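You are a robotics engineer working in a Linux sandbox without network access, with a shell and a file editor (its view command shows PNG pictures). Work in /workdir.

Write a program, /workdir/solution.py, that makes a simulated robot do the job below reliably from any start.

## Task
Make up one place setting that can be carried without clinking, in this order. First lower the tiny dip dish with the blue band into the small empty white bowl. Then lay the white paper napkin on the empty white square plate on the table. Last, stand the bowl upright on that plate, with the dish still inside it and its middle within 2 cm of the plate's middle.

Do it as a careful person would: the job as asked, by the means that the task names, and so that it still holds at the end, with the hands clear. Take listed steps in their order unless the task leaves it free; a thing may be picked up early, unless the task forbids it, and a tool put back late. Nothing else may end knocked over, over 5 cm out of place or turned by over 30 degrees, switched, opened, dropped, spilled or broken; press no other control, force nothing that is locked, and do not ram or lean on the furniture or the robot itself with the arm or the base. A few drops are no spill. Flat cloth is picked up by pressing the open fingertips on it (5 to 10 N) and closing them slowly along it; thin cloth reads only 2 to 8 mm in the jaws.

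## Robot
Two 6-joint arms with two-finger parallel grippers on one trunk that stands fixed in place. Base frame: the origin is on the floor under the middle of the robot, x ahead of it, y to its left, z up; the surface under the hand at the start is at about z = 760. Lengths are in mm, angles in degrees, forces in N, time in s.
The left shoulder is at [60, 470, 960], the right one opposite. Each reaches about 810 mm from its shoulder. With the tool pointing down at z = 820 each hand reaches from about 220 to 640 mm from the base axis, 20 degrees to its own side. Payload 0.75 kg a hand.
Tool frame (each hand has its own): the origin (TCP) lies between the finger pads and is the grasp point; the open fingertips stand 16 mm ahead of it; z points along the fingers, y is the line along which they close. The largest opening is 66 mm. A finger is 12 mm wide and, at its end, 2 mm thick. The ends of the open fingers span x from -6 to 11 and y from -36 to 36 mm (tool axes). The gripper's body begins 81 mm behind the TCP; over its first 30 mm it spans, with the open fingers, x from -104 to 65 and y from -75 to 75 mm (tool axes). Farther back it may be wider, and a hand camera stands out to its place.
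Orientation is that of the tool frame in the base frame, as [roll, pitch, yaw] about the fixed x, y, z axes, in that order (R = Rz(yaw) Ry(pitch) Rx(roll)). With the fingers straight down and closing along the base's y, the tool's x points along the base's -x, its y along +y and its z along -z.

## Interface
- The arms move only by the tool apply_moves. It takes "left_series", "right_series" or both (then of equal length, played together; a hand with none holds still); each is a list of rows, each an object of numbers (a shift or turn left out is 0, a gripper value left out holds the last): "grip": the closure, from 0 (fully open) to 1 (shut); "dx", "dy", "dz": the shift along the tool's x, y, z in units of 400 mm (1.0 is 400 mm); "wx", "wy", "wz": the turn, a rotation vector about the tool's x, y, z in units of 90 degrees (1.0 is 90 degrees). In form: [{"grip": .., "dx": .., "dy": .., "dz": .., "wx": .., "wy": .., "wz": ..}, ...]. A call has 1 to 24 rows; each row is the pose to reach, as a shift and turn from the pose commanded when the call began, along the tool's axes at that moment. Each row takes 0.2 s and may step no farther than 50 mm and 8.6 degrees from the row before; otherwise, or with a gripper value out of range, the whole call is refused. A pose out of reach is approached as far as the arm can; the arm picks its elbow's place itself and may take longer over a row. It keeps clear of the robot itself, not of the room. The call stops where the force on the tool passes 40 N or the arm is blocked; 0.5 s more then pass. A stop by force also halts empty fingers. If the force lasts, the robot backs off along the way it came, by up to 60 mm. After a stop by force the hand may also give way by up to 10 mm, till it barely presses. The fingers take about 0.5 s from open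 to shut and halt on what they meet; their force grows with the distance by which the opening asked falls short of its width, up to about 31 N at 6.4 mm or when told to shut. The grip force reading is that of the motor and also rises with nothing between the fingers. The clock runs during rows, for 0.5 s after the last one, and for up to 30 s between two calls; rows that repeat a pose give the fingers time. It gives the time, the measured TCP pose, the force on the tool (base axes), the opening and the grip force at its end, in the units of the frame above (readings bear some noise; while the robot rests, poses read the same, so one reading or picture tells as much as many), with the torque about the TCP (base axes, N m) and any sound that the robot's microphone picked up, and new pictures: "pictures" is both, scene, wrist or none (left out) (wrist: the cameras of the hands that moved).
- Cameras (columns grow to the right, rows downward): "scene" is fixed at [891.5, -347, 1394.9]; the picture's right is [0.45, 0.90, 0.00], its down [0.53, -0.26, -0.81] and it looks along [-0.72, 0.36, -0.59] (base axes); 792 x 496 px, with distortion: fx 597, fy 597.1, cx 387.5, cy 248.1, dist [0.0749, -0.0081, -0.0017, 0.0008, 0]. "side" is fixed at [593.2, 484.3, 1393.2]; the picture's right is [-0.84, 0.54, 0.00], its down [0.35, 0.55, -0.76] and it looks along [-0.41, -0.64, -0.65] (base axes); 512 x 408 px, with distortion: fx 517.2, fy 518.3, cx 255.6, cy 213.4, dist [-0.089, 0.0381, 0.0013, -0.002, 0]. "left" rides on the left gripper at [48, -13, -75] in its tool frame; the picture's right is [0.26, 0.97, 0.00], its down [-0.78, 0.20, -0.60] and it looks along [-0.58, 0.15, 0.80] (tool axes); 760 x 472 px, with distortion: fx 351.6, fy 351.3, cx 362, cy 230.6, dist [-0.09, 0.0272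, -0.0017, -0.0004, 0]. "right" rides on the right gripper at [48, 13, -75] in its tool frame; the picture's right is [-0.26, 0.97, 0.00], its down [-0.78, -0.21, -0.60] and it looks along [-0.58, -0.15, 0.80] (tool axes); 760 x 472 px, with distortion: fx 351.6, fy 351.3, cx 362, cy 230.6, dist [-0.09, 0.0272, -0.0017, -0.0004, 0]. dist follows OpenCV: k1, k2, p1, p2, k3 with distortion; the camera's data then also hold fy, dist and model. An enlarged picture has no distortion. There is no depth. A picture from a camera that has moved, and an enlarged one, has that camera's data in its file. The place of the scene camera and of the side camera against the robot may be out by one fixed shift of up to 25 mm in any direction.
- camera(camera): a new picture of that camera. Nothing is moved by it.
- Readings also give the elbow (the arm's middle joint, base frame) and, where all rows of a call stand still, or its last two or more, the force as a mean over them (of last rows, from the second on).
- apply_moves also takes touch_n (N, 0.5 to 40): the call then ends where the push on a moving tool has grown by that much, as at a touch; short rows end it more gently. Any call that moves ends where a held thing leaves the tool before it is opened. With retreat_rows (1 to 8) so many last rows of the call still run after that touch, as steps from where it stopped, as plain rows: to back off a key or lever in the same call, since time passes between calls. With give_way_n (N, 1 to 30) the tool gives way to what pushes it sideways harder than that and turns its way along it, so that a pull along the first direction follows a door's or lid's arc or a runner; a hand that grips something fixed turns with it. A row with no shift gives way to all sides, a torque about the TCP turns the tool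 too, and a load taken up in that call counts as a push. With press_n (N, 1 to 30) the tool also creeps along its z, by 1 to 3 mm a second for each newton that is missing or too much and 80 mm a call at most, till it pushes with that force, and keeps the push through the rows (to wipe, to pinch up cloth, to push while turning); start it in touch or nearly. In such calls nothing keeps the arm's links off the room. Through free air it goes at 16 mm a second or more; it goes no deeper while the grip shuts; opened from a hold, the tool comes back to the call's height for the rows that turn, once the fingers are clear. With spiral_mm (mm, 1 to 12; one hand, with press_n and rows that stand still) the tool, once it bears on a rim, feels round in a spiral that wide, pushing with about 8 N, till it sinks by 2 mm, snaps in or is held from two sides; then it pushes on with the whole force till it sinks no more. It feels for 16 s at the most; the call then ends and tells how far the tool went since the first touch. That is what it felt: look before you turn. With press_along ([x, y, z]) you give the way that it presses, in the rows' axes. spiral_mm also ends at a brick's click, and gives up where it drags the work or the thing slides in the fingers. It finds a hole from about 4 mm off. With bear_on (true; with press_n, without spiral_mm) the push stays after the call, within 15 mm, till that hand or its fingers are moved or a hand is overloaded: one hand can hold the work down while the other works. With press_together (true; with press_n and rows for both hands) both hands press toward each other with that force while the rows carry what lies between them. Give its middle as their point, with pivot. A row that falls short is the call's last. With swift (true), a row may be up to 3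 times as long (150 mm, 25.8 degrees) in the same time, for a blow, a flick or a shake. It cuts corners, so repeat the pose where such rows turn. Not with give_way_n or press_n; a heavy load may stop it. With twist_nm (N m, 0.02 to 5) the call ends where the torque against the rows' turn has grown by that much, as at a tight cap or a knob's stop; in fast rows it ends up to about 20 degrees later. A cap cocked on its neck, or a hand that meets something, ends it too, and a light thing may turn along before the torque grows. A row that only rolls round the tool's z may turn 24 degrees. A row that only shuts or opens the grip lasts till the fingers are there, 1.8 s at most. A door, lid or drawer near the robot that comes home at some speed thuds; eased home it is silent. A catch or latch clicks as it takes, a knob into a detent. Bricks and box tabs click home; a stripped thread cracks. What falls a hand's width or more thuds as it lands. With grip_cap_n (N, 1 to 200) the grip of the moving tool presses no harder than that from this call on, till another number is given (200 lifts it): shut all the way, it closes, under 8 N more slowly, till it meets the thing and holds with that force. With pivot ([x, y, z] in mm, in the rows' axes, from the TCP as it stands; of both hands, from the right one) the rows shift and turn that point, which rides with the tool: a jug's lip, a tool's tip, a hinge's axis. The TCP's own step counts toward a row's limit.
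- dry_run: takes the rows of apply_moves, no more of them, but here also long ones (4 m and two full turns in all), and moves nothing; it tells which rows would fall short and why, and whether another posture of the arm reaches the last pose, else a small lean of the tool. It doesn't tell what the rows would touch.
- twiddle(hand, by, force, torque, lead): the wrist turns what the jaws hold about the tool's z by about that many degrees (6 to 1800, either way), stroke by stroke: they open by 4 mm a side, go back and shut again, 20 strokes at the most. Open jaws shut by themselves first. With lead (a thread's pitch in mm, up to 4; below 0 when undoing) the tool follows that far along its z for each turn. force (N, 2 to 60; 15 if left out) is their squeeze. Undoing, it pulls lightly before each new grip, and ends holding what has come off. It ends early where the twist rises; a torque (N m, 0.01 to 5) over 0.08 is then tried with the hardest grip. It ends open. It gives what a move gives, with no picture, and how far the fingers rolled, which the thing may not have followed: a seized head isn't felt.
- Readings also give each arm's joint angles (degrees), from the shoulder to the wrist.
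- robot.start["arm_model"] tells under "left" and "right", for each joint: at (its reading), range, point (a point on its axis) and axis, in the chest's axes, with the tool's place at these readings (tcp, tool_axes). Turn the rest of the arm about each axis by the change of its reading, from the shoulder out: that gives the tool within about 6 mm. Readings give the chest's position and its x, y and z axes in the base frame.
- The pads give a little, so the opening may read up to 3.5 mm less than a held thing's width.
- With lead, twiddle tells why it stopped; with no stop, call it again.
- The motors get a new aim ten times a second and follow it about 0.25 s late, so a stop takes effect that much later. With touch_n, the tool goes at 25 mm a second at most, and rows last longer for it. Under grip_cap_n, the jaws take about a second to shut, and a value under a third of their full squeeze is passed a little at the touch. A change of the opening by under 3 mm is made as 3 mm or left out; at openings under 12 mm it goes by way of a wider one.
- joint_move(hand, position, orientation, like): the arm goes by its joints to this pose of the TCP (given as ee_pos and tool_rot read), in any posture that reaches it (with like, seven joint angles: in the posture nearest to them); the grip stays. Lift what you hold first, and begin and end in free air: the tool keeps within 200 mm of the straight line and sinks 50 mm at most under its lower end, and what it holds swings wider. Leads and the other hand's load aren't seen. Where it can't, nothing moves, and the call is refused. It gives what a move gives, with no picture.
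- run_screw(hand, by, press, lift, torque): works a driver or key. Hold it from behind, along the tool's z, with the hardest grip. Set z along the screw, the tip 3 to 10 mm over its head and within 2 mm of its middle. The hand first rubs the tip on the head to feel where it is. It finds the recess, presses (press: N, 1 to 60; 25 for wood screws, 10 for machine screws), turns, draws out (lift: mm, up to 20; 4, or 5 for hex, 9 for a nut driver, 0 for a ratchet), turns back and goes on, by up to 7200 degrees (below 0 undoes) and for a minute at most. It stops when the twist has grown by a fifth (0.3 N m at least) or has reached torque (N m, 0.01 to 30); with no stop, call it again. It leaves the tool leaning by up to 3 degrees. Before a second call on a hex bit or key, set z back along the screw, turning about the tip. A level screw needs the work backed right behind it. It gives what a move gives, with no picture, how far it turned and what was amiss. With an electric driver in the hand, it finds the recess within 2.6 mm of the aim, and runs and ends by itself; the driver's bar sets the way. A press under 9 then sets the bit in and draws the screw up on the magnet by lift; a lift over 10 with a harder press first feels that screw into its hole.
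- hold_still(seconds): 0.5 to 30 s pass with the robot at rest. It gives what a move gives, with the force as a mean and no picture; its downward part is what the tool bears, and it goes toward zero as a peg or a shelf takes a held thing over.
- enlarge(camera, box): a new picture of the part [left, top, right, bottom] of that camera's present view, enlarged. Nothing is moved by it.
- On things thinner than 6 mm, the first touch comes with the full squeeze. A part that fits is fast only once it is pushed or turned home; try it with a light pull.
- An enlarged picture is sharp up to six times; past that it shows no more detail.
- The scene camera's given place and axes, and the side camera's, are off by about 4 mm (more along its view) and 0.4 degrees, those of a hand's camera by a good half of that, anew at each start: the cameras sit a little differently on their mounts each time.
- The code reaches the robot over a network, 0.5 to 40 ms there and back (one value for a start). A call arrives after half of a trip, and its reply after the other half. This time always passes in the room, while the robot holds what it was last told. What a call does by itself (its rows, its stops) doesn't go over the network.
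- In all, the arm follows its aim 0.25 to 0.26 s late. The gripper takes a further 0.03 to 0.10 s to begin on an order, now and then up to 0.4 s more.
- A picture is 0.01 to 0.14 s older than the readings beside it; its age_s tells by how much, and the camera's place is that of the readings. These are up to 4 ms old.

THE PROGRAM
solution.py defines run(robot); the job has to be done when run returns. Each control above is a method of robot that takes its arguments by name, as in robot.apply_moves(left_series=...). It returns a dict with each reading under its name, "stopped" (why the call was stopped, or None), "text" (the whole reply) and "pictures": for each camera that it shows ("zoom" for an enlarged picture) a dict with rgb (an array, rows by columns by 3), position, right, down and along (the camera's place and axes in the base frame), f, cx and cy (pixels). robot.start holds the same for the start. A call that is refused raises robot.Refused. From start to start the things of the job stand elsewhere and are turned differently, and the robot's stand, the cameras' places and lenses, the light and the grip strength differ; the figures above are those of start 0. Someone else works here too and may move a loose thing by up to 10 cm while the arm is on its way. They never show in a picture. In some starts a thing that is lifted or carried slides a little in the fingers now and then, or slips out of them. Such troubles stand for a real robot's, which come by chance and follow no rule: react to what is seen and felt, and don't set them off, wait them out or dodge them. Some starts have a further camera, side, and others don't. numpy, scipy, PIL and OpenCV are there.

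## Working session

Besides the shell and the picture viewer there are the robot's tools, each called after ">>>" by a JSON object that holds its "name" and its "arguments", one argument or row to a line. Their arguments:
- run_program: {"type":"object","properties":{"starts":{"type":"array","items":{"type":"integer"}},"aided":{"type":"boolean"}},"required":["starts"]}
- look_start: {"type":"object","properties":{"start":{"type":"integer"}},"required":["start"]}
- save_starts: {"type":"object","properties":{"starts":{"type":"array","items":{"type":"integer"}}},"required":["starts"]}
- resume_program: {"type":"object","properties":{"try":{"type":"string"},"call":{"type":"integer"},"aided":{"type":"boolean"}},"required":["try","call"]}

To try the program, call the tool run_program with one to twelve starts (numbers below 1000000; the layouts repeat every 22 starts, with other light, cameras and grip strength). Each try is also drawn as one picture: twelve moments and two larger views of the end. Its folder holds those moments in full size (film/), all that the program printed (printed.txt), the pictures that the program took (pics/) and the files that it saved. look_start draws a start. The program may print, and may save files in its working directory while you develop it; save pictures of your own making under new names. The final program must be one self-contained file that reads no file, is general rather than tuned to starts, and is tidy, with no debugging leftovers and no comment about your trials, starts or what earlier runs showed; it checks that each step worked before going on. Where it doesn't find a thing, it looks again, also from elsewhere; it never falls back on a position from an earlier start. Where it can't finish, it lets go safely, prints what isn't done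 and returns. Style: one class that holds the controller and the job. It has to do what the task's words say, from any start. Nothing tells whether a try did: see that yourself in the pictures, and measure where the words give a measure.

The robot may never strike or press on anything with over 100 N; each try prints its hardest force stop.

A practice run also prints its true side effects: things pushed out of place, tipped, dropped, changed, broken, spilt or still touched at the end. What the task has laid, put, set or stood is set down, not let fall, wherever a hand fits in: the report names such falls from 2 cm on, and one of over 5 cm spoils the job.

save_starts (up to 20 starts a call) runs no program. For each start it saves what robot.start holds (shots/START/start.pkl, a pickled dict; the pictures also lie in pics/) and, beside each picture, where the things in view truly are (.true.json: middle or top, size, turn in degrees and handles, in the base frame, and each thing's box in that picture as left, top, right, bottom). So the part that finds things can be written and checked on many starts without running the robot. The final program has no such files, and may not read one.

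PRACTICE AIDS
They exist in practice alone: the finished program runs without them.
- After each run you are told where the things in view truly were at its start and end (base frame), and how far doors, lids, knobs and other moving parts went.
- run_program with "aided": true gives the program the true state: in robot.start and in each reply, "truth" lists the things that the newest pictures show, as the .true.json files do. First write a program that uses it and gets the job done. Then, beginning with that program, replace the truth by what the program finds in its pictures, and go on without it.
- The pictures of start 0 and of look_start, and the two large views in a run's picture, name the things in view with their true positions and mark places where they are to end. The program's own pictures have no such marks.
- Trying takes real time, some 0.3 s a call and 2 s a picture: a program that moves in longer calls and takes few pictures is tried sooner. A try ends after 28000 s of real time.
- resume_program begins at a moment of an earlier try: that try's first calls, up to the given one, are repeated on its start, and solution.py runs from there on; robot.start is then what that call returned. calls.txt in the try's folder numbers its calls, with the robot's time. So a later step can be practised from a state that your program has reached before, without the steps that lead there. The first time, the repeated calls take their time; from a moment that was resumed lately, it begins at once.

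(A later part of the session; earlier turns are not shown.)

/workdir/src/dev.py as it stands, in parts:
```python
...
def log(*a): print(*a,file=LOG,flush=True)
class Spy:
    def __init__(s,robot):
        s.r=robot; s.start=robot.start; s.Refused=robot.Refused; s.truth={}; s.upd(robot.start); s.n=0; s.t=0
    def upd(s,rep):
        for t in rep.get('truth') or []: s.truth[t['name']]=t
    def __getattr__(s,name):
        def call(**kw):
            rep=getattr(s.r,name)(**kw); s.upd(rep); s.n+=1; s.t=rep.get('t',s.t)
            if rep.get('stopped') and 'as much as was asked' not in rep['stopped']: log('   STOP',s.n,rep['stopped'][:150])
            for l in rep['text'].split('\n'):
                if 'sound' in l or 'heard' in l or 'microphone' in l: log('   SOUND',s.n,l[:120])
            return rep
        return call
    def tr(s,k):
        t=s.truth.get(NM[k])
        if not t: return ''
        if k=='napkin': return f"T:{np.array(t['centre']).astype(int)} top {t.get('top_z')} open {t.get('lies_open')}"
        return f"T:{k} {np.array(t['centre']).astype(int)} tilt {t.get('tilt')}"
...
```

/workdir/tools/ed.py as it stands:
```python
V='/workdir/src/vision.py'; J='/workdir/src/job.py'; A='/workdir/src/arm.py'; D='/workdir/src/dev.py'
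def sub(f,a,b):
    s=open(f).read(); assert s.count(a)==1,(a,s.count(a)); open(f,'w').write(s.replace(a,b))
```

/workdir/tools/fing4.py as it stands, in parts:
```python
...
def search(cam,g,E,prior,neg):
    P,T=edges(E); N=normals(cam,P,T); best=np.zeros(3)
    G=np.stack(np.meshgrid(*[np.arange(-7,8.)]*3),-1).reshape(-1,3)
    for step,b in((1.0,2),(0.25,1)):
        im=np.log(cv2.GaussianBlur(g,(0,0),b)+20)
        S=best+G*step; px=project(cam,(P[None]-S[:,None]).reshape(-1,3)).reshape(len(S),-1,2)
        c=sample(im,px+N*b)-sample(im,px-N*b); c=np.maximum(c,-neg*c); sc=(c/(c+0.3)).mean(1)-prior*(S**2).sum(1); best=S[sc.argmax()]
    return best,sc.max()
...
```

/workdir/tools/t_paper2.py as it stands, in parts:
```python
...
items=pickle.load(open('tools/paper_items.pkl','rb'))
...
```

>>> {"name": "run_program", "arguments": {
  "starts": [6,7,104,106,107,108,109,110,111,112],
  "aided": true
}}

```text
start 6: the program ran to its end; ended at 208 s after 131 calls; force stops 0; side effects: none; picture: runs/037_start6/film.png
truly, at the start (base frame, mm): dip dish middle [568.0, -110.0, 775.0], turned -129.0 degrees; small bowl middle [422.0, 139.0, 788.0], turned -149.0 degrees; paper napkin middle [390.0, -340.0, 761.0], its own corners [[329.0, -305.0, 760.0], [349.0, -397.0, 760.0], [445.0, -379.0, 760.0], [427.0, -286.0, 761.0]], 100% lying open; plate at the table edge middle [340.0, -160.0, 770.0], turned -71.0 degrees; wrapper roller handle middle [259.0, 270.0, 817.0], turned to -0.0 degrees (shut 0.0, open 30.0); dough disc middle [412.0, 328.0, 765.0]; wrapper roller middle [241.0, 394.0, 780.0], turned to 0.0 degrees (shut 0.0, open 360.0); dough disc middle [347.0, 405.0, 765.0]; dumpling middle [705.0, -334.0, 774.0]; flour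 bowl middle [727.0, 133.0, 790.0], turned -90.0 degrees
truly, at the end (base frame, mm): dip dish middle [338.0, -167.0, 797.0], turned -125.0 degrees; small bowl middle [335.0, -163.0, 797.0], turned -156.0 degrees; paper napkin middle [343.0, -157.0, 771.0], its own corners [[283.0, -131.0, 784.0], [310.0, -207.0, 789.0], [400.0, -192.0, 774.0], [375.0, -101.0, 773.0]], 96% lying open; plate at the table edge middle [332.0, -162.0, 770.0], turned -71.0 degrees; chopsticks middle [460.0, -660.0, 764.0], turned -2.0 degrees; teaspoon middle [500.0, -580.0, 767.0], turned -10.0 degrees; wrapper roller handle middle [259.0, 270.0, 817.0], turned to -0.0 degrees (shut 0.0, open 30.0); wrapper roller middle [241.0, 394.0, 780.0], turned to 0.0 degrees (shut 0.0, open 360.0)
truly, parts that move: wrapper roller handle turns from 0 (shut) to 30 (open) degrees: -0 at the start, -0 to -0 on the way, -0 at the end; wrapper roller turns from 0 (shut) to 360 (open) degrees: 0 at the start, 0 to 0 on the way, 0 at the end; wrapper roller swivel turns from 0 (shut) to 360 (open) degrees: 0 at the start, 0 to 0 on the way, 0 at the end
Setback: the fingers shut on too little of the napkin

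start 7: the program ran to its end; ended at 186 s after 118 calls; force stops 0; side effects: none; picture: runs/037_start7/film.png
truly, at the start (base frame, mm): dip dish middle [512.0, -120.0, 775.0], turned 138.0 degrees; small bowl middle [390.0, 131.0, 788.0], turned -135.0 degrees; paper napkin middle [390.0, -340.0, 761.0], its own corners [[329.0, -305.0, 760.0], [349.0, -397.0, 760.0], [445.0, -379.0, 760.0], [427.0, -286.0, 761.0]], 100% lying open; plate at the table edge middle [308.0, -102.0, 770.0], turned 65.0 degrees; wrapper roller handle middle [259.0, 270.0, 817.0], turned to -0.0 degrees (shut 0.0, open 30.0); dough disc middle [412.0, 328.0, 765.0]; wrapper roller middle [241.0, 394.0, 780.0], turned to 0.0 degrees (shut 0.0, open 360.0)
truly, at the end (base frame, mm): dip dish middle [306.0, -117.0, 795.0], turned 119.0 degrees; small bowl middle [306.0, -117.0, 797.0], turned 170.0 degrees; paper napkin middle [302.0, -104.0, 772.0], its own corners [[242.0, -132.0, 770.0], [309.0, -157.0, 781.0], [367.0, -91.0, 772.0], [283.0, -54.0, 773.0]], 90% lying open; plate at the table edge middle [303.0, -115.0, 770.0], turned 64.0 degrees; chopsticks middle [460.0, -660.0, 764.0], turned -2.0 degrees; teaspoon middle [500.0, -580.0, 767.0], turned -10.0 degrees; wrapper roller handle middle [259.0, 270.0, 817.0], turned to -0.0 degrees (shut 0.0, open 30.0); wrapper roller middle [241.0, 394.0, 780.0], turned to 0.0 degrees (shut 0.0, open 360.0)
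truly, parts that move: wrapper roller handle turns from 0 (shut) to 30 (open) degrees: -0 at the start, -0 to -0 on the way, -0 at the end; wrapper roller turns from 0 (shut) to 360 (open) degrees: 0 at the start, 0 to 0 on the way, 0 at the end; wrapper roller swivel turns from 0 (shut) to 360 (open) degrees: 0 at the start, 0 to 0 on the way, 0 at the end

start 104: the program ran to its end; ended at 149 s after 99 calls; force stops 0; side effects: none; picture: runs/037_start104/film.png
truly, at the start (base frame, mm): dip dish middle [601.0, 98.0, 775.0], turned 24.0 degrees; small bowl middle [445.0, 108.0, 788.0], turned -27.0 degrees; paper napkin middle [440.0, -290.0, 761.0], its own corners [[379.0, -255.0, 760.0], [399.0, -347.0, 760.0], [495.0, -329.0, 760.0], [477.0, -236.0, 761.0]], 100% lying open; plate at the table edge middle [386.0, -115.0, 770.0], turned 2.0 degrees; wrapper roller handle middle [309.0, 320.0, 817.0], turned to -0.0 degrees (shut 0.0, open 30.0); dough disc middle [462.0, 378.0, 765.0]; wrapper roller middle [291.0, 444.0, 780.0], turned to 0.0 degrees (shut 0.0, open 360.0); dough disc middle [397.0, 455.0, 765.0]
truly, at the end (base frame, mm): dip dish middle [376.0, -118.0, 795.0], turned 11.0 degrees; small bowl middle [376.0, -118.0, 797.0], turned -92.0 degrees; paper napkin middle [371.0, -118.0, 771.0], its own corners [[323.0, -75.0, 772.0], [322.0, -151.0, 789.0], [411.0, -171.0, 771.0], [419.0, -76.0, 770.0]], 93% lying open; plate at the table edge middle [373.0, -116.0, 770.0], turned 1.0 degrees; chopsticks middle [510.0, -610.0, 764.0], turned -2.0 degrees; wrapper roller handle middle [309.0, 320.0, 817.0], turned to -0.0 degrees (shut 0.0, open 30.0); teaspoon middle [550.0, -530.0, 767.0], turned -10.0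 degrees; wrapper roller middle [291.0, 444.0, 780.0], turned to 0.0 degrees (shut 0.0, open 360.0)
truly, parts that move: wrapper roller handle turns from 0 (shut) to 30 (open) degrees: -0 at the start, -0 to -0 on the way, -0 at the end; wrapper roller turns from 0 (shut) to 360 (open) degrees: 0 at the start, 0 to 0 on the way, 0 at the end; wrapper roller swivel turns from 0 (shut) to 360 (open) degrees: 0 at the start, 0 to 0 on the way, 0 at the end

start 106: the program ran to its end; ended at 184 s after 116 calls; force stops 0; side effects: none; picture: runs/037_start106/film.png
truly, at the start (base frame, mm): dip dish middle [525.0, 28.0, 775.0], turned 125.0 degrees; small bowl middle [269.0, 39.0, 788.0], turned -15.0 degrees; paper napkin middle [390.0, -340.0, 761.0], its own corners [[329.0, -305.0, 760.0], [349.0, -397.0, 760.0], [445.0, -379.0, 760.0], [427.0, -286.0, 761.0]], 100% lying open; plate at the table edge middle [318.0, -164.0, 770.0], turned 165.0 degrees; wrapper roller handle middle [259.0, 270.0, 817.0], turned to -0.0 degrees (shut 0.0, open 30.0); dough disc middle [412.0, 328.0, 765.0]; wrapper roller middle [241.0, 394.0, 780.0], turned to 0.0 degrees (shut 0.0, open 360.0)
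truly, at the end (base frame, mm): dip dish middle [321.0, -180.0, 797.0], turned -8.0 degrees; small bowl middle [318.0, -176.0, 797.0], turned -105.0 degrees; paper napkin middle [322.0, -171.0, 771.0], its own corners [[271.0, -204.0, 769.0], [340.0, -220.0, 792.0], [382.0, -142.0, 772.0], [292.0, -115.0, 773.0]], 91% lying open; plate at the table edge middle [315.0, -175.0, 770.0], turned 165.0 degrees; chopsticks middle [460.0, -660.0, 764.0], turned -2.0 degrees; teaspoon middle [500.0, -580.0, 767.0], turned -10.0 degrees; wrapper roller handle middle [259.0, 270.0, 817.0], turned to -0.0 degrees (shut 0.0, open 30.0); wrapper roller middle [241.0, 394.0, 780.0], turned to 0.0 degrees (shut 0.0, open 360.0)
truly, parts that move: wrapper roller handle turns from 0 (shut) to 30 (open) degrees: -0 at the start, -0 to -0 on the way, -0 at the end; wrapper roller turns from 0 (shut) to 360 (open) degrees: 0 at the start, 0 to 0 on the way, 0 at the end; wrapper roller swivel turns from 0 (shut) to 360 (open) degrees: 0 at the start, 0 to 0 on the way, 0 at the end
Setback: stopped in row 6 (left hand): the held thing left the tool; the commanded pose is now the measured one

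start 107: the program ran to its end; ended at 152 s after 96 calls; force stops 0; side effects: none; picture: runs/037_start107/film.png
truly, at the start (base frame, mm): dip dish middle [557.0, 16.0, 775.0], turned 35.0 degrees; small bowl middle [289.0, 0.0, 788.0], turned 69.0 degrees; paper napkin middle [390.0, -340.0, 761.0], its own corners [[329.0, -305.0, 760.0], [349.0, -397.0, 760.0], [445.0, -379.0, 760.0], [427.0, -286.0, 761.0]], 100% lying open; plate at the table edge middle [336.0, -177.0, 770.0], turned -1.0 degrees; wrapper roller handle middle [259.0, 270.0, 817.0], turned to -0.0 degrees (shut 0.0, open 30.0); dough disc middle [412.0, 328.0, 765.0]; wrapper roller middle [241.0, 394.0, 780.0], turned to 0.0 degrees (shut 0.0, open 360.0); dough disc middle [347.0, 405.0, 765.0]; flour bowl middle [727.0, 133.0, 790.0], turned -90.0 degrees
truly, at the end (base frame, mm): dip dish middle [332.0, -179.0, 795.0], turned 120.0 degrees; small bowl middle [333.0, -179.0, 797.0], turned 120.0 degrees; paper napkin middle [333.0, -208.0, 773.0], its own corners [[290.0, -252.0, 791.0], [368.0, -249.0, 790.0], [387.0, -173.0, 776.0], [296.0, -168.0, 768.0]], 80% lying open; plate at the table edge middle [335.0, -178.0, 770.0], turned 1.0 degrees; chopsticks middle [460.0, -660.0, 764.0], turned -2.0 degrees; teaspoon middle [500.0, -580.0, 767.0], turned -10.0 degrees; wrapper roller handle middle [259.0, 270.0, 817.0], turned to -0.0 degrees (shut 0.0, open 30.0); wrapper roller middle [241.0, 394.0, 780.0], turned to 0.0 degrees (shut 0.0, open 360.0)
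truly, parts that move: wrapper roller handle turns from 0 (shut) to 30 (open) degrees: -0 at the start, -0 to -0 on the way, -0 at the end; wrapper roller turns from 0 (shut) to 360 (open) degrees: 0 at the start, 0 to 0 on the way, 0 at the end; wrapper roller swivel turns from 0 (shut) to 360 (open) degrees: 0 at the start, 0 to 0 on the way, 0 at the end

start 108: the program ran to its end; ended at 157 s after 96 calls; force stops 0; side effects: none; picture: runs/037_start108/film.png
truly, at the start (base frame, mm): dip dish middle [588.0, -32.0, 775.0], turned 104.0 degrees; small bowl middle [354.0, 78.0, 788.0], turned 31.0 degrees; paper napkin middle [390.0, -340.0, 761.0], its own corners [[329.0, -305.0, 760.0], [349.0, -397.0, 760.0], [445.0, -379.0, 760.0], [427.0, -286.0, 761.0]], 100% lying open; plate at the table edge middle [324.0, -152.0, 770.0], turned 166.0 degrees; wrapper roller handle middle [258.0, 270.0, 817.0], turned to -0.0 degrees (shut 0.0, open 30.0); dough disc middle [412.0, 328.0, 765.0]; wrapper roller middle [241.0, 394.0, 780.0], turned to 0.0 degrees (shut 0.0, open 360.0); dough disc middle [347.0, 405.0, 765.0]; flour bowl middle [727.0, 133.0, 790.0], turned -90.0 degrees
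truly, at the end (base frame, mm): dip dish middle [321.0, -166.0, 795.0], turned 90.0 degrees; small bowl middle [321.0, -166.0, 797.0], turned 13.0 degrees; paper napkin middle [329.0, -163.0, 773.0], its own corners [[283.0, -202.0, 770.0], [344.0, -222.0, 786.0], [387.0, -139.0, 789.0], [299.0, -110.0, 775.0]], 88% lying open; plate at the table edge middle [322.0, -163.0, 770.0], turned 165.0 degrees; chopsticks middle [460.0, -660.0, 764.0], turned -2.0 degrees; teaspoon middle [500.0, -580.0, 767.0], turned -10.0 degrees; wrapper roller handle middle [258.0, 270.0, 817.0], turned to -0.0 degrees (shut 0.0, open 30.0); wrapper roller middle [241.0, 394.0, 780.0], turned to 0.0 degrees (shut 0.0, open 360.0); dough disc middle [347.0, 405.0, 765.0]
truly, parts that move: wrapper roller handle turns from 0 (shut) to 30 (open) degrees: -0 at the start, -0 to -0 on the way, -0 at the end; wrapper roller turns from 0 (shut) to 360 (open) degrees: 0 at the start, 0 to 0 on the way, 0 at the end; wrapper roller swivel turns from 0 (shut) to 360 (open) degrees: 0 at the start, 0 to 0 on the way, 0 at the end

start 109: the program ran to its end; ended at 175 s after 117 calls; force stops 0; side effects: none; picture: runs/037_start109/film.png
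truly, at the start (base frame, mm): dip dish middle [601.0, -54.0, 775.0], turned -168.0 degrees; small bowl middle [365.0, 126.0, 788.0], turned -103.0 degrees; paper napkin middle [390.0, -340.0, 761.0], its own corners [[329.0, -305.0, 760.0], [349.0, -397.0, 760.0], [445.0, -379.0, 760.0], [427.0, -286.0, 761.0]], 100% lying open; plate at the table edge middle [337.0, -155.0, 770.0], turned -172.0 degrees; wrapper roller handle middle [259.0, 270.0, 817.0], turned to -0.0 degrees (shut 0.0, open 30.0); dough disc middle [412.0, 328.0, 765.0]; wrapper roller middle [241.0, 394.0, 780.0], turned to 0.0 degrees (shut 0.0, open 360.0); dough disc middle [347.0, 405.0, 765.0]
truly, at the end (base frame, mm): dip dish middle [327.0, -155.0, 796.0], turned 134.0 degrees; small bowl middle [327.0, -155.0, 797.0], turned -160.0 degrees; paper napkin middle [329.0, -142.0, 771.0], its own corners [[268.0, -114.0, 771.0], [292.0, -187.0, 784.0], [382.0, -181.0, 770.0], [361.0, -90.0, 773.0]], 92% lying open; plate at the table edge middle [324.0, -157.0, 770.0], turned -172.0 degrees; chopsticks middle [460.0, -660.0, 764.0], turned -2.0 degrees; teaspoon middle [500.0, -580.0, 767.0], turned -10.0 degrees; wrapper roller handle middle [259.0, 270.0, 817.0], turned to -0.0 degrees (shut 0.0, open 30.0); wrapper roller middle [241.0, 394.0, 780.0], turned to 0.0 degrees (shut 0.0, open 360.0); dough disc middle [347.0, 405.0, 765.0]
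truly, parts that move: wrapper roller handle turns from 0 (shut) to 30 (open) degrees: -0 at the start, -0 to -0 on the way, -0 at the end; wrapper roller turns from 0 (shut) to 360 (open) degrees: 0 at the start, 0 to 0 on the way, 0 at the end; wrapper roller swivel turns from 0 (shut) to 360 (open) degrees: 0 at the start, 0 to 0 on the way, 0 at the end

start 110: the program ran to its end; ended at 149 s after 97 calls; force stops 0; side effects: none; picture: runs/037_start110/film.png
truly, at the start (base frame, mm): dip dish middle [514.0, 39.0, 775.0], turned -154.0 degrees; small bowl middle [364.0, 113.0, 788.0], turned -164.0 degrees; paper napkin middle [390.0, -340.0, 761.0], its own corners [[329.0, -305.0, 760.0], [349.0, -397.0, 760.0], [445.0, -379.0, 760.0], [427.0, -286.0, 761.0]], 100% lying open; plate at the table edge middle [335.0, -156.0, 770.0], turned 84.0 degrees; wrapper roller handle middle [258.0, 270.0, 817.0], turned to -0.0 degrees (shut 0.0, open 30.0); dough disc middle [412.0, 328.0, 765.0]; wrapper roller middle [241.0, 394.0, 780.0], turned to 0.0 degrees (shut 0.0, open 360.0); dough disc middle [347.0, 405.0, 765.0]
truly, at the end (base frame, mm): dip dish middle [337.0, -161.0, 795.0], turned 169.0 degrees; small bowl middle [337.0, -160.0, 797.0], turned 118.0 degrees; paper napkin middle [341.0, -155.0, 772.0], its own corners [[302.0, -198.0, 790.0], [368.0, -194.0, 790.0], [398.0, -121.0, 773.0], [305.0, -103.0, 774.0]], 88% lying open; plate at the table edge middle [335.0, -163.0, 770.0], turned 83.0 degrees; chopsticks middle [460.0, -660.0, 764.0], turned -2.0 degrees; teaspoon middle [500.0, -580.0, 767.0], turned -10.0 degrees; wrapper roller handle middle [258.0, 270.0, 817.0], turned to -0.0 degrees (shut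 0.0, open 30.0); wrapper roller middle [241.0, 394.0, 780.0], turned to 0.0 degrees (shut 0.0, open 360.0); dough disc middle [347.0, 405.0, 765.0]
truly, parts that move: wrapper roller handle turns from 0 (shut) to 30 (open) degrees: -0 at the start, -0 to -0 on the way, -0 at the end; wrapper roller turns from 0 (shut) to 360 (open) degrees: 0 at the start, 0 to 0 on the way, 0 at the end; wrapper roller swivel turns from 0 (shut) to 360 (open) degrees: 0 at the start, 0 to 0 on the way, 0 at the end

start 111: the program ran to its end; ended at 176 s after 113 calls; force stops 0; side effects: none; picture: runs/037_start111/film.png
truly, at the start (base frame, mm): dip dish middle [662.0, -168.0, 775.0], turned 108.0 degrees; small bowl middle [433.0, 80.0, 788.0], turned 146.0 degrees; paper napkin middle [440.0, -390.0, 761.0], its own corners [[379.0, -355.0, 760.0], [399.0, -447.0, 760.0], [495.0, -429.0, 760.0], [477.0, -336.0, 761.0]], 100% lying open; plate at the table edge middle [420.0, -200.0, 770.0], turned -90.0 degrees; wrapper roller handle middle [309.0, 220.0, 817.0], turned to -0.0 degrees (shut 0.0, open 30.0); dough disc middle [462.0, 278.0, 765.0]; wrapper roller middle [291.0, 344.0, 780.0], turned to 0.0 degrees (shut 0.0, open 360.0); dough disc middle [397.0, 355.0, 765.0]
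truly, at the end (base frame, mm): dip dish middle [409.0, -200.0, 795.0], turned 81.0 degrees; small bowl middle [409.0, -200.0, 797.0], turned 81.0 degrees; paper napkin middle [390.0, -196.0, 772.0], its own corners [[352.0, -173.0, 802.0], [348.0, -234.0, 791.0], [438.0, -243.0, 768.0], [432.0, -148.0, 770.0]], 89% lying open; plate at the table edge middle [409.0, -200.0, 770.0], turned -90.0 degrees; wrapper roller handle middle [309.0, 220.0, 817.0], turned to -0.0 degrees (shut 0.0, open 30.0); chopsticks middle [510.0, -710.0, 764.0], turned -2.0 degrees; wrapper roller middle [291.0, 344.0, 780.0], turned to 0.0 degrees (shut 0.0, open 360.0); teaspoon middle [550.0, -630.0, 767.0], turned -10.0 degrees; wrapper roller swivel middle [276.0, 479.0, 781.0], turned to 0.0 degrees (shut 0.0, open 360.0)
truly, parts that move: wrapper roller handle turns from 0 (shut) to 30 (open) degrees: -0 at the start, -0 to -0 on the way, -0 at the end; wrapper roller turns from 0 (shut) to 360 (open) degrees: 0 at the start, 0 to 0 on the way, 0 at the end; wrapper roller swivel turns from 0 (shut) to 360 (open) degrees: 0 at the start, 0 to 0 on the way, 0 at the end

start 112: the program ran to its end; ended at 149 s after 96 calls; force stops 0; side effects: none; picture: runs/037_start112/film.png
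truly, at the start (base frame, mm): dip dish middle [556.0, 144.0, 775.0], turned -7.0 degrees; small bowl middle [355.0, 161.0, 788.0], turned 150.0 degrees; paper napkin middle [440.0, -240.0, 761.0], its own corners [[379.0, -205.0, 760.0], [399.0, -297.0, 760.0], [495.0, -279.0, 760.0], [477.0, -186.0, 761.0]], 100% lying open; plate at the table edge middle [398.0, -68.0, 770.0], turned -171.0 degrees; wrapper roller handle middle [308.0, 370.0, 817.0], turned to -0.0 degrees (shut 0.0, open 30.0); dough disc middle [462.0, 428.0, 765.0]; wrapper roller middle [291.0, 494.0, 780.0], turned to 0.0 degrees (shut 0.0, open 360.0); dough disc middle [397.0, 505.0, 765.0]
truly, at the end (base frame, mm): dip dish middle [387.0, -72.0, 795.0], turned -36.0 degrees; small bowl middle [387.0, -72.0, 797.0], turned 93.0 degrees; paper napkin middle [389.0, -71.0, 771.0], its own corners [[341.0, -43.0, 794.0], [347.0, -123.0, 782.0], [442.0, -111.0, 771.0], [425.0, -18.0, 771.0]], 95% lying open; plate at the table edge middle [387.0, -69.0, 770.0], turned -172.0 degrees; chopsticks middle [510.0, -560.0, 764.0], turned -2.0 degrees; wrapper roller handle middle [308.0, 370.0, 817.0], turned to -0.0 degrees (shut 0.0, open 30.0); teaspoon middle [550.0, -480.0, 767.0], turned -10.0 degrees; wrapper roller middle [291.0, 494.0, 780.0], turned to 0.0 degrees (shut 0.0, open 360.0)
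truly, parts that move: wrapper roller handle turns from 0 (shut) to 30 (open) degrees: -0 at the start, -0 to -0 on the way, -0 at the end; wrapper roller turns from 0 (shut) to 360 (open) degrees: 0 at the start, 0 to 0 on the way, 0 at the end; wrapper roller swivel turns from 0 (shut) to 360 (open) degrees: 0 at the start, 0 to 0 on the way, 0 at the end
```

```bash
cd /workdir && cp src/job.py src/job_v5.py; cp src/vision.py src/vision_v5.py; tools/sm 'runs/037*' | sed 's/r:survey@0//; s/END.*real [0-9]*//; s/ dish \[.*\] tilt \([0-9]*\) bowl.*top/ FT\1 top/' | cut -c1-400; grep -h MOUNT runs/037*/log.txt | sed 's/array//g'
```

```text
037_start104  l:take d@12 d11 d12 d13 d9 d8 tilt0/0 r:take n@46 td-4 td-3 paper(-0.1,-0.5,0.89) tilt1/0 r:take b@74 d13 d12 d17 td2 tilt0/0   FT0 top 789.0 open 0.93
037_start106  l:take d@12 d13 !!row 6 (left hand): the held thing left the too r:take d@33 d14 d9 d8 d8 d8 tilt11/12 r:take n@63 td-3 td1 paper(7.2,12.3,0.82) tilt11/12 r:take b@91 d11 d13 d8 td6 tilt16/18   FT18 top 792.0 open 0.91
037_start107  l:take d@12 d13 d11 d11 d11 d11 tilt17/18 r:take n@41 td-2 td2 paper(-2.4,-29.5,0.80) tilt17/18 r:take b@69 d13 d10 d11 td-6 tilt1/1   FT1 top 791.0 open 0.8
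037_start108  r:take d@12 d13 d10 d11 d10 d10 tilt17/18 r:take n@43 td-4 td-5 paper(10.5,7.7,0.84) tilt17/18 r:take b@71 d13 d16 d16 td-1 tilt0/0   FT0 top 789.0 open 0.88
037_start109  l:take b@8 d15 d17 l:set_aside@16 td6 r:take d@30 d11 d10 d12 d9 d8 tilt7/6 r:take n@64 td8 td1 paper(8.1,16.3,0.82) tilt6/6 r:take b@92 d10 d12 d14 td5 tilt1/1   FT1 top 784.0 open 0.92
037_start110  l:take d@12 d13 d12 d11 d11 d11 tilt1/3 r:take n@43 td-3 td-5 paper(8.7,16.9,0.68) tilt2/3 r:take b@71 d11 d14 d14 td4 tilt1/1   FT1 top 790.0 open 0.88
037_start111  l:take b@8 d13 d16 l:set_aside@16 td11 r:take d@29 d13 d10 d10 d11 d13 tilt1/2 r:take n@59 td1 td-0 paper(-13.8,4.5,0.84) tilt3/2 r:take b@87 d11 d15 d13 td-2 tilt0/0   FT0 top 802.0 open 0.89
037_start112  l:take d@12 d13 d13 d13 d13 d14 tilt1/0 r:take n@41 td-3 td3 paper(5.,-1.6,0.86) tilt2/0 l:take b@70 d14 d18 d18 td1 tilt1/0   FT0 top 794.0 open 0.95
037_start6  l:take b@8 d13 d13 l:set_aside@18 td2 r:take d@31 d12 d10 d10 d10 d10 tilt16/17 r:take n@61 td-3 !!the fingers shut on too little of the napkin () paper(0.,0.,0.00) r:take n@78 td-4 td-8 paper(12.7,7.6,0.83) tilt16/17 r:take b@106 d10 d13 d16 td2 tilt14/15   FT15 top 789.0 open 0.96
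037_start7  l:take b@8 d13 d18 l:set_aside@16 td4 r:take d@30 d11 d9 d10 d10 d9 tilt4/1 r:take n@62 td-3 td-3 paper(0.2,13.9,0.81) tilt1/1 r:take b@92 d13 d14 d15 td-1 tilt1/1   FT1 top 782.0 open 0.9
MOUNT {'left': ([ 1.6,  2.3, -6.3]), 'right': ([ 0.2,  1.5, -4.4])}
MOUNT {'left': ([ 0.4,  1. , -0.7]), 'right': ([ 3.9,  0.8, -1.6])}
MOUNT {'left': ([ 3.3, -1. , -2.9]), 'right': ([ 2.3, -0.2,  2.2])}
MOUNT {'left': ([ 1.3,  2.3, -5.3]), 'right': ([-1.2,  0.7,  0.7])}
MOUNT {'left': ([-2.9,  0. ,  3.8]), 'right': ([ 4.1,  1.1, -4.3])}
MOUNT {'left': ([ 0.4,  0.7, -0.9]), 'right': ([-0.3, -2.9,  1.3])}
MOUNT {'left': ([0.1, 1.2, 0.6]), 'right': ([ 0.4, -2.4,  2.1])}
MOUNT {'left': ([ 1.3,  2.2, -2.2]), 'right': ([ 1.4, -0.1, -4.2])}
MOUNT {'left': ([-0.8,  4.2,  2.8]), 'right': ([ 2.5, -1.2, -4.5])}
MOUNT {'left': ([1. , 1.2, 0.1]), 'right': ([ 4.7, -1.2, -6.5])}
```

```bash
cd /workdir && cat > tools/slips.py <<'E'
import sys,glob,re
n=0
for d in sorted(sum([glob.glob(a) for a in sys.argv[1:]],[])):
    try: L=open(d+'/log.txt').read().split('\n')
    except OSError: continue
    if not any(l.startswith('END') for l in L): continue
    n+=1; kind=None; ph=''; dep=''
    for i,l in enumerate(L):
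        m=re.match(r'\[(\d+) t\d+\] (\w+) (\w+) ?(\w*)',l)
        if m and m.group(3)!='recover':
            ph=m.group(3)
            if ph in('take','take_napkin'): kind=m.group(4)
        if 'rim_in' in l: dep=re.findall(r'[\d.]+',l)[1]
        if 'SETBACK' in l and re.search('held thing left|not show in the fingers|hangs by',l):
            nxt=[re.search(r'T:.*',x).group(0) for x in L[i+1:i+30] if 'T:%s '%kind in x][:1]
            print(d[5:],kind,ph,'d'+dep,'left' if 'left the' in l else 'hang',nxt)
print(n,'runs')
E
python3 tools/slips.py 'runs/01[4-9]*' 'runs/02*' 'runs/03*'
```

```text
021_start2 bowl lower_bowl d14.9 left ['T:bowl [353  99 788] tilt 0']
021_start6 dish lower_dish d3.4 hang ['T:dish [508 -58 775] tilt 0']
021_start8 bowl take d11.7 left ['T:bowl [395  79 788] tilt 0']
025_start9 dish lower_dish d15.9 left ['T:dish [500 -46 775] tilt 0']
029_start20 dish take d13.6 hang ['T:dish [554 -65 775] tilt 0']
029_start20 dish set_aside d13.6 left ['T:dish [554 -65 775] tilt 0']
029_start20 dish lower_dish d11.9 left ['T:dish [496 -37 775] tilt 0']
029_start20 bowl lower_bowl d15.2 hang ['T:bowl [423  -7 788] tilt 0']
032_start103 dish take d10.9 left ['T:dish [465  40 775] tilt 0']
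032_start106 dish lower_dish d14.3 left ['T:dish [415  35 775] tilt 0']
032_start106 bowl take d12.1 hang ['T:bowl [276  45 788] tilt 0']
032_start106 bowl lower_bowl d9.8 left ['T:bowl [247 -50 797] tilt 43']
032_start6 napkin take_napkin d10.1 left []
037_start106 dish take d13.9 left ['T:dish [562 -34 775] tilt 0']
52 runs
```

```bash
cd /workdir && cat > /tmp/e.py <<'E'
exec(open('/workdir/tools/ed.py').read())
sub(D,'''s.upd(robot.start); s.n=0; s.t=0
''','''s.upd(robot.start); s.n=0; s.t=0
        if NOSIDE: s.start=dict(s.start,pictures={k:v for k,v in s.start['pictures'].items() if k!='side'})
''')
sub(D,'''class Spy:''','''NOSIDE=True
class Spy:''')
E
python3 /tmp/e.py; tools/mk
```

```text
(no output)
```

>>> {"name": "run_program", "arguments": {
  "starts": [37,113,114,115,116,117,118,119],
  "aided": true
}}

```text
start 37: the program ran to its end; ended at 556 s after 352 calls; force stops 0; side effects: none; picture: runs/038_start37/film.png
truly, at the start (base frame, mm): dip dish middle [533.0, 49.0, 775.0], turned 21.0 degrees; small bowl middle [321.0, 127.0, 788.0], turned 95.0 degrees; paper napkin middle [390.0, -340.0, 761.0], its own corners [[329.0, -305.0, 760.0], [349.0, -397.0, 760.0], [445.0, -379.0, 760.0], [427.0, -286.0, 761.0]], 100% lying open; plate at the table edge middle [396.0, -161.0, 770.0], turned -163.0 degrees; wrapper roller handle middle [259.0, 270.0, 817.0], turned to -0.0 degrees (shut 0.0, open 30.0); dough disc middle [412.0, 328.0, 765.0]; wrapper roller middle [241.0, 394.0, 780.0], turned to 0.0 degrees (shut 0.0, open 360.0); dough disc middle [347.0, 405.0, 765.0]
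truly, at the end (base frame, mm): dip dish middle [327.0, 128.0, 786.0], turned 66.0 degrees; small bowl middle [327.0, 128.0, 788.0], turned 92.0 degrees; paper napkin middle [390.0, -340.0, 761.0], its own corners [[329.0, -305.0, 760.0], [349.0, -397.0, 760.0], [445.0, -379.0, 760.0], [427.0, -286.0, 761.0]], 100% lying open; plate at the table edge middle [396.0, -161.0, 770.0], turned -163.0 degrees; chopsticks middle [460.0, -660.0, 764.0], turned -2.0 degrees; teaspoon middle [500.0, -580.0, 767.0], turned -10.0 degrees; wrapper roller handle middle [259.0, 270.0, 817.0], turned to -0.0 degrees (shut 0.0, open 30.0); wrapper roller middle [241.0, 394.0, 780.0], turned to 0.0 degrees (shut 0.0, open 360.0); dough disc middle [347.0, 405.0, 765.0]
truly, parts that move: wrapper roller handle turns from 0 (shut) to 30 (open) degrees: -0 at the start, -0 to -0 on the way, -0 at the end; wrapper roller turns from 0 (shut) to 360 (open) degrees: 0 at the start, 0 to 0 on the way, 0 at the end; wrapper roller swivel turns from 0 (shut) to 360 (open) degrees: 0 at the start, 0 to 0 on the way, 0 at the end
Setback: the napkin is not where it was thought to be
Setback: found no napkin
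Setback: the napkin is not where it was thought to be
Setback: found no napkin
Setback: the napkin is not where it was thought to be
Setback: found no napkin
Setback: the napkin is not where it was thought to be
Setback: found no napkin
Setback: the napkin is not where it was thought to be
Setback: the napkin is not where it was thought to be
Setback: the napkin is not where it was thought to be
Setback: found no napkin
Setback: the napkin is not where it was thought to be
Setback: the napkin is not where it was thought to be
Setback: found no napkin
Setback: the napkin is not where it was thought to be
Setback: found no napkin
Setback: the napkin is not where it was thought to be
Setback: found no napkin
Setback: the napkin is not where it was thought to be
Setback: found no napkin
Setback: the napkin is not where it was thought to be
Not done: the napkin is not on the plate
Not done: the bowl does not stand in the middle of the plate

start 113: the program ran to its end; ended at 149 s after 93 calls; force stops 0; side effects: none; picture: runs/038_start113/film.png
truly, at the start (base frame, mm): dip dish middle [558.0, -11.0, 775.0], turned -145.0 degrees; small bowl middle [281.0, 63.0, 788.0], turned 122.0 degrees; paper napkin middle [390.0, -340.0, 761.0], its own corners [[329.0, -305.0, 760.0], [349.0, -397.0, 760.0], [445.0, -379.0, 760.0], [427.0, -286.0, 761.0]], 100% lying open; plate at the table edge middle [358.0, -142.0, 770.0], turned -89.0 degrees; wrapper roller handle middle [259.0, 270.0, 817.0], turned to -0.0 degrees (shut 0.0, open 30.0); dough disc middle [412.0, 328.0, 765.0]; wrapper roller middle [241.0, 394.0, 780.0], turned to 0.0 degrees (shut 0.0, open 360.0); dough disc middle [347.0, 405.0, 765.0]; flour bowl middle [727.0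, 133.0, 790.0], turned -90.0 degrees
truly, at the end (base frame, mm): dip dish middle [356.0, -146.0, 795.0], turned 169.0 degrees; small bowl middle [356.0, -146.0, 797.0], turned 92.0 degrees; paper napkin middle [367.0, -156.0, 770.0], its own corners [[333.0, -216.0, 772.0], [416.0, -202.0, 778.0], [409.0, -105.0, 771.0], [315.0, -118.0, 768.0]], 98% lying open; plate at the table edge middle [357.0, -146.0, 770.0], turned -87.0 degrees; chopsticks middle [460.0, -660.0, 764.0], turned -2.0 degrees; teaspoon middle [500.0, -580.0, 767.0], turned -10.0 degrees; wrapper roller handle middle [259.0, 270.0, 817.0], turned to -0.0 degrees (shut 0.0, open 30.0); wrapper roller middle [241.0, 394.0, 780.0], turned to 0.0 degrees (shut 0.0, open 360.0)
truly, parts that move: wrapper roller handle turns from 0 (shut) to 30 (open) degrees: -0 at the start, -0 to -0 on the way, -0 at the end; wrapper roller turns from 0 (shut) to 360 (open) degrees: 0 at the start, 0 to 0 on the way, 0 at the end; wrapper roller swivel turns from 0 (shut) to 360 (open) degrees: 0 at the start, 0 to 0 on the way, 0 at the end

start 114: the program ran to its end; ended at 140 s after 91 calls; force stops 0; side effects: none; picture: runs/038_start114/film.png
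truly, at the start (base frame, mm): dip dish middle [644.0, -332.0, 775.0], turned 83.0 degrees; small bowl middle [254.0, -224.0, 788.0], turned 78.0 degrees; paper napkin middle [390.0, -640.0, 761.0], its own corners [[329.0, -605.0, 760.0], [349.0, -697.0, 760.0], [445.0, -679.0, 760.0], [427.0, -586.0, 761.0]], 100% lying open; plate at the table edge middle [352.0, -436.0, 770.0], turned 121.0 degrees; wrapper roller handle middle [258.0, -30.0, 817.0], turned to -0.0 degrees (shut 0.0, open 30.0); wrapper roller middle [241.0, 94.0, 780.0], turned to 0.0 degrees (shut 0.0, open 360.0); dough disc middle [412.0, 28.0, 765.0]; dough disc middle [347.0, 105.0, 765.0]; wrapper roller swivel middle [226.0, 229.0, 781.0], turned to 0.0 degrees (shut 0.0, open 360.0); dough piece middle [552.0, 171.0, 772.0]; dough piece middle [566.0, 197.0, 773.0]; dough piece middle [622.0, 126.0, 772.0]
truly, at the end (base frame, mm): dip dish middle [349.0, -446.0, 797.0], turned 9.0 degrees; small bowl middle [347.0, -449.0, 797.0], turned 15.0 degrees; paper napkin middle [351.0, -448.0, 772.0], its own corners [[299.0, -440.0, 797.0], [326.0, -501.0, 789.0], [412.0, -471.0, 773.0], [369.0, -387.0, 771.0]], 92% lying open; plate at the table edge middle [343.0, -444.0, 770.0], turned 120.0 degrees; wrapper roller swivel middle [226.0, 229.0, 781.0], turned to 0.0 degrees (shut 0.0, open 360.0)
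truly, parts that move: wrapper roller handle turns from 0 (shut) to 30 (open) degrees: -0 at the start, -0 to -0 on the way, -0 at the end; wrapper roller turns from 0 (shut) to 360 (open) degrees: 0 at the start, 0 to 0 on the way, 0 at the end; wrapper roller swivel turns from 0 (shut) to 360 (open) degrees: 0 at the start, 0 to 0 on the way, 0 at the end

start 115: the program ran to its end; ended at 190 s after 119 calls; force stops 0; side effects: none; picture: runs/038_start115/film.png
truly, at the start (base frame, mm): dip dish middle [589.0, -200.0, 775.0], turned -1.0 degrees; small bowl middle [417.0, 119.0, 788.0], turned -55.0 degrees; paper napkin middle [440.0, -390.0, 761.0], its own corners [[379.0, -355.0, 760.0], [399.0, -447.0, 760.0], [495.0, -429.0, 760.0], [477.0, -336.0, 761.0]], 100% lying open; plate at the table edge middle [363.0, -151.0, 770.0], turned -169.0 degrees; wrapper roller handle middle [309.0, 220.0, 817.0], turned to -0.0 degrees (shut 0.0, open 30.0); dough disc middle [462.0, 278.0, 765.0]; wrapper roller middle [291.0, 344.0, 780.0], turned to 0.0 degrees (shut 0.0, open 360.0); dough disc middle [397.0, 355.0, 765.0]
truly, at the end (base frame, mm): dip dish middle [349.0, -152.0, 795.0], turned -83.0 degrees; small bowl middle [350.0, -152.0, 797.0], turned -161.0 degrees; paper napkin middle [356.0, -148.0, 771.0], its own corners [[292.0, -127.0, 774.0], [324.0, -187.0, 790.0], [412.0, -184.0, 772.0], [386.0, -93.0, 773.0]], 92% lying open; plate at the table edge middle [349.0, -154.0, 770.0], turned -170.0 degrees; wrapper roller handle middle [309.0, 220.0, 817.0], turned to -0.0 degrees (shut 0.0, open 30.0); chopsticks middle [510.0, -710.0, 764.0], turned -2.0 degrees; wrapper roller middle [291.0, 344.0,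 780.0], turned to 0.0 degrees (shut 0.0, open 360.0); teaspoon middle [550.0, -630.0, 767.0], turned -10.0 degrees; wrapper roller swivel middle [276.0, 479.0, 781.0], turned to 0.0 degrees (shut 0.0, open 360.0)
truly, parts that move: wrapper roller handle turns from 0 (shut) to 30 (open) degrees: -0 at the start, -0 to -0 on the way, -0 at the end; wrapper roller turns from 0 (shut) to 360 (open) degrees: 0 at the start, 0 to 0 on the way, 0 at the end; wrapper roller swivel turns from 0 (shut) to 360 (open) degrees: 0 at the start, 0 to 0 on the way, 0 at the end
Setback: the bowl is gone from under the fingers

start 116: the program ran to its end; ended at 202 s after 129 calls; force stops 0; side effects: none; picture: runs/038_start116/film.png
truly, at the start (base frame, mm): dip dish middle [568.0, -110.0, 775.0], turned -129.0 degrees; small bowl middle [422.0, 139.0, 788.0], turned -149.0 degrees; paper napkin middle [390.0, -340.0, 761.0], its own corners [[329.0, -305.0, 760.0], [349.0, -397.0, 760.0], [445.0, -379.0, 760.0], [427.0, -286.0, 761.0]], 100% lying open; plate at the table edge middle [340.0, -160.0, 770.0], turned -71.0 degrees; wrapper roller handle middle [258.0, 270.0, 817.0], turned to -0.0 degrees (shut 0.0, open 30.0); dough disc middle [412.0, 328.0, 765.0]; wrapper roller middle [241.0, 394.0, 780.0], turned to 0.0 degrees (shut 0.0, open 360.0); dough disc middle [347.0, 405.0, 765.0]
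truly, at the end (base frame, mm): dip dish middle [337.0, -160.0, 795.0], turned -170.0 degrees; small bowl middle [337.0, -160.0, 797.0], turned 165.0 degrees; paper napkin middle [352.0, -151.0, 772.0], its own corners [[290.0, -138.0, 779.0], [320.0, -200.0, 788.0], [411.0, -182.0, 777.0], [376.0, -94.0, 779.0]], 92% lying open; plate at the table edge middle [337.0, -161.0, 770.0], turned -71.0 degrees; chopsticks middle [460.0, -660.0, 764.0], turned -2.0 degrees; teaspoon middle [500.0, -580.0, 767.0], turned -10.0 degrees; wrapper roller handle middle [258.0, 270.0, 817.0], turned to -0.0 degrees (shut 0.0, open 30.0); wrapper roller middle [241.0, 394.0, 780.0], turned to 0.0 degrees (shut 0.0, open 360.0)
truly, parts that move: wrapper roller handle turns from 0 (shut) to 30 (open) degrees: -0 at the start, -0 to -0 on the way, -0 at the end; wrapper roller turns from 0 (shut) to 360 (open) degrees: 0 at the start, 0 to 0 on the way, 0 at the end; wrapper roller swivel turns from 0 (shut) to 360 (open) degrees: 0 at the start, 0 to 0 on the way, 0 at the end
Setback: stopped in row 13 (right hand): the held thing left the tool; the commanded pose is now the measured one

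start 117: the program ran to its end; ended at 202 s after 126 calls; force stops 0; side effects: none; picture: runs/038_start117/film.png
truly, at the start (base frame, mm): dip dish middle [512.0, -120.0, 775.0], turned 138.0 degrees; small bowl middle [390.0, 131.0, 788.0], turned -135.0 degrees; paper napkin middle [390.0, -340.0, 761.0], its own corners [[329.0, -305.0, 760.0], [349.0, -397.0, 760.0], [445.0, -379.0, 760.0], [427.0, -286.0, 761.0]], 100% lying open; plate at the table edge middle [308.0, -102.0, 770.0], turned 65.0 degrees; wrapper roller handle middle [259.0, 270.0, 817.0], turned to -0.0 degrees (shut 0.0, open 30.0); dough disc middle [412.0, 328.0, 765.0]; wrapper roller middle [241.0, 394.0, 780.0], turned to 0.0 degrees (shut 0.0, open 360.0); dough disc middle [347.0, 405.0, 765.0]
truly, at the end (base frame, mm): dip dish middle [298.0, -118.0, 795.0], turned 124.0 degrees; small bowl middle [298.0, -118.0, 797.0], turned 176.0 degrees; paper napkin middle [300.0, -113.0, 772.0], its own corners [[260.0, -133.0, 785.0], [319.0, -156.0, 789.0], [362.0, -92.0, 773.0], [276.0, -55.0, 774.0]], 87% lying open; plate at the table edge middle [302.0, -116.0, 770.0], turned 64.0 degrees; chopsticks middle [460.0, -660.0, 764.0], turned -2.0 degrees; teaspoon middle [500.0, -580.0, 767.0], turned -10.0 degrees; wrapper roller handle middle [259.0, 270.0, 817.0], turned to -0.0 degrees (shut 0.0, open 30.0); wrapper roller middle [241.0, 394.0, 780.0], turned to 0.0 degrees (shut 0.0, open 360.0)
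truly, parts that move: wrapper roller handle turns from 0 (shut) to 30 (open) degrees: -0 at the start, -0 to -0 on the way, -0 at the end; wrapper roller turns from 0 (shut) to 360 (open) degrees: 0 at the start, 0 to 0 on the way, 0 at the end; wrapper roller swivel turns from 0 (shut) to 360 (open) degrees: 0 at the start, 0 to 0 on the way, 0 at the end
Setback: the napkin is not where it was thought to be

start 118: the program ran to its end; ended at 144 s after 91 calls; force stops 0; side effects: none; picture: runs/038_start118/film.png
truly, at the start (base frame, mm): dip dish middle [531.0, 22.0, 775.0], turned 41.0 degrees; small bowl middle [388.0, 74.0, 788.0], turned -25.0 degrees; paper napkin middle [390.0, -340.0, 761.0], its own corners [[329.0, -305.0, 760.0], [349.0, -397.0, 760.0], [445.0, -379.0, 760.0], [427.0, -286.0, 761.0]], 100% lying open; plate at the table edge middle [345.0, -145.0, 770.0], turned 179.0 degrees; wrapper roller handle middle [258.0, 270.0, 817.0], turned to -0.0 degrees (shut 0.0, open 30.0); dough disc middle [412.0, 328.0, 765.0]; wrapper roller middle [241.0, 394.0, 780.0], turned to 0.0 degrees (shut 0.0, open 360.0); dough disc middle [347.0, 405.0, 765.0]
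truly, at the end (base frame, mm): dip dish middle [341.0, -148.0, 796.0], turned 10.0 degrees; small bowl middle [344.0, -146.0, 797.0], turned -142.0 degrees; paper napkin middle [351.0, -132.0, 772.0], its own corners [[307.0, -107.0, 801.0], [306.0, -168.0, 784.0], [398.0, -178.0, 771.0], [392.0, -84.0, 774.0]], 90% lying open; plate at the table edge middle [343.0, -145.0, 770.0], turned 180.0 degrees; chopsticks middle [460.0, -660.0, 764.0], turned -2.0 degrees; wrapper roller handle middle [258.0, 270.0, 817.0], turned to -0.0 degrees (shut 0.0, open 30.0); teaspoon middle [500.0, -580.0, 767.0], turned -10.0 degrees; wrapper roller middle [241.0, 394.0, 780.0], turned to 0.0 degrees (shut 0.0, open 360.0); dough disc middle [347.0, 405.0, 765.0]
truly, parts that move: wrapper roller handle turns from 0 (shut) to 30 (open) degrees: -0 at the start, -0 to -0 on the way, -0 at the end; wrapper roller turns from 0 (shut) to 360 (open) degrees: 0 at the start, 0 to 0 on the way, 0 at the end; wrapper roller swivel turns from 0 (shut) to 360 (open) degrees: 0 at the start, 0 to 0 on the way, 0 at the end

start 119: the program ran to its end; ended at 144 s after 91 calls; force stops 0; side effects: none; picture: runs/038_start119/film.png
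truly, at the start (base frame, mm): dip dish middle [555.0, -80.0, 775.0], turned -135.0 degrees; small bowl middle [377.0, 71.0, 788.0], turned 7.0 degrees; paper napkin middle [440.0, -340.0, 761.0], its own corners [[379.0, -305.0, 760.0], [399.0, -397.0, 760.0], [495.0, -379.0, 760.0], [477.0, -286.0, 761.0]], 100% lying open; plate at the table edge middle [357.0, -158.0, 770.0], turned -160.0 degrees; wrapper roller handle middle [308.0, 270.0, 817.0], turned to -0.0 degrees (shut 0.0, open 30.0); dough disc middle [462.0, 328.0, 765.0]; wrapper roller middle [291.0, 394.0, 780.0], turned to 0.0 degrees (shut 0.0, open 360.0); dough disc middle [397.0, 405.0, 765.0]
truly, at the end (base frame, mm): dip dish middle [346.0, -165.0, 795.0], turned -162.0 degrees; small bowl middle [346.0, -165.0, 797.0], turned -33.0 degrees; paper napkin middle [349.0, -150.0, 771.0], its own corners [[284.0, -137.0, 771.0], [321.0, -201.0, 780.0], [411.0, -175.0, 771.0], [369.0, -90.0, 775.0]], 94% lying open; plate at the table edge middle [345.0, -163.0, 770.0], turned -160.0 degrees; chopsticks middle [510.0, -660.0, 764.0], turned -2.0 degrees; wrapper roller handle middle [308.0, 270.0, 817.0], turned to -0.0 degrees (shut 0.0, open 30.0); teaspoon middle [550.0, -580.0, 767.0], turned -10.0 degrees; wrapper roller middle [291.0, 394.0, 780.0], turned to 0.0 degrees (shut 0.0, open 360.0)
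truly, parts that move: wrapper roller handle turns from 0 (shut) to 30 (open) degrees: -0 at the start, -0 to -0 on the way, -0 at the end; wrapper roller turns from 0 (shut) to 360 (open) degrees: 0 at the start, 0 to 0 on the way, 0 at the end; wrapper roller swivel turns from 0 (shut) to 360 (open) degrees: 0 at the start, 0 to 0 on the way, 0 at the end
```

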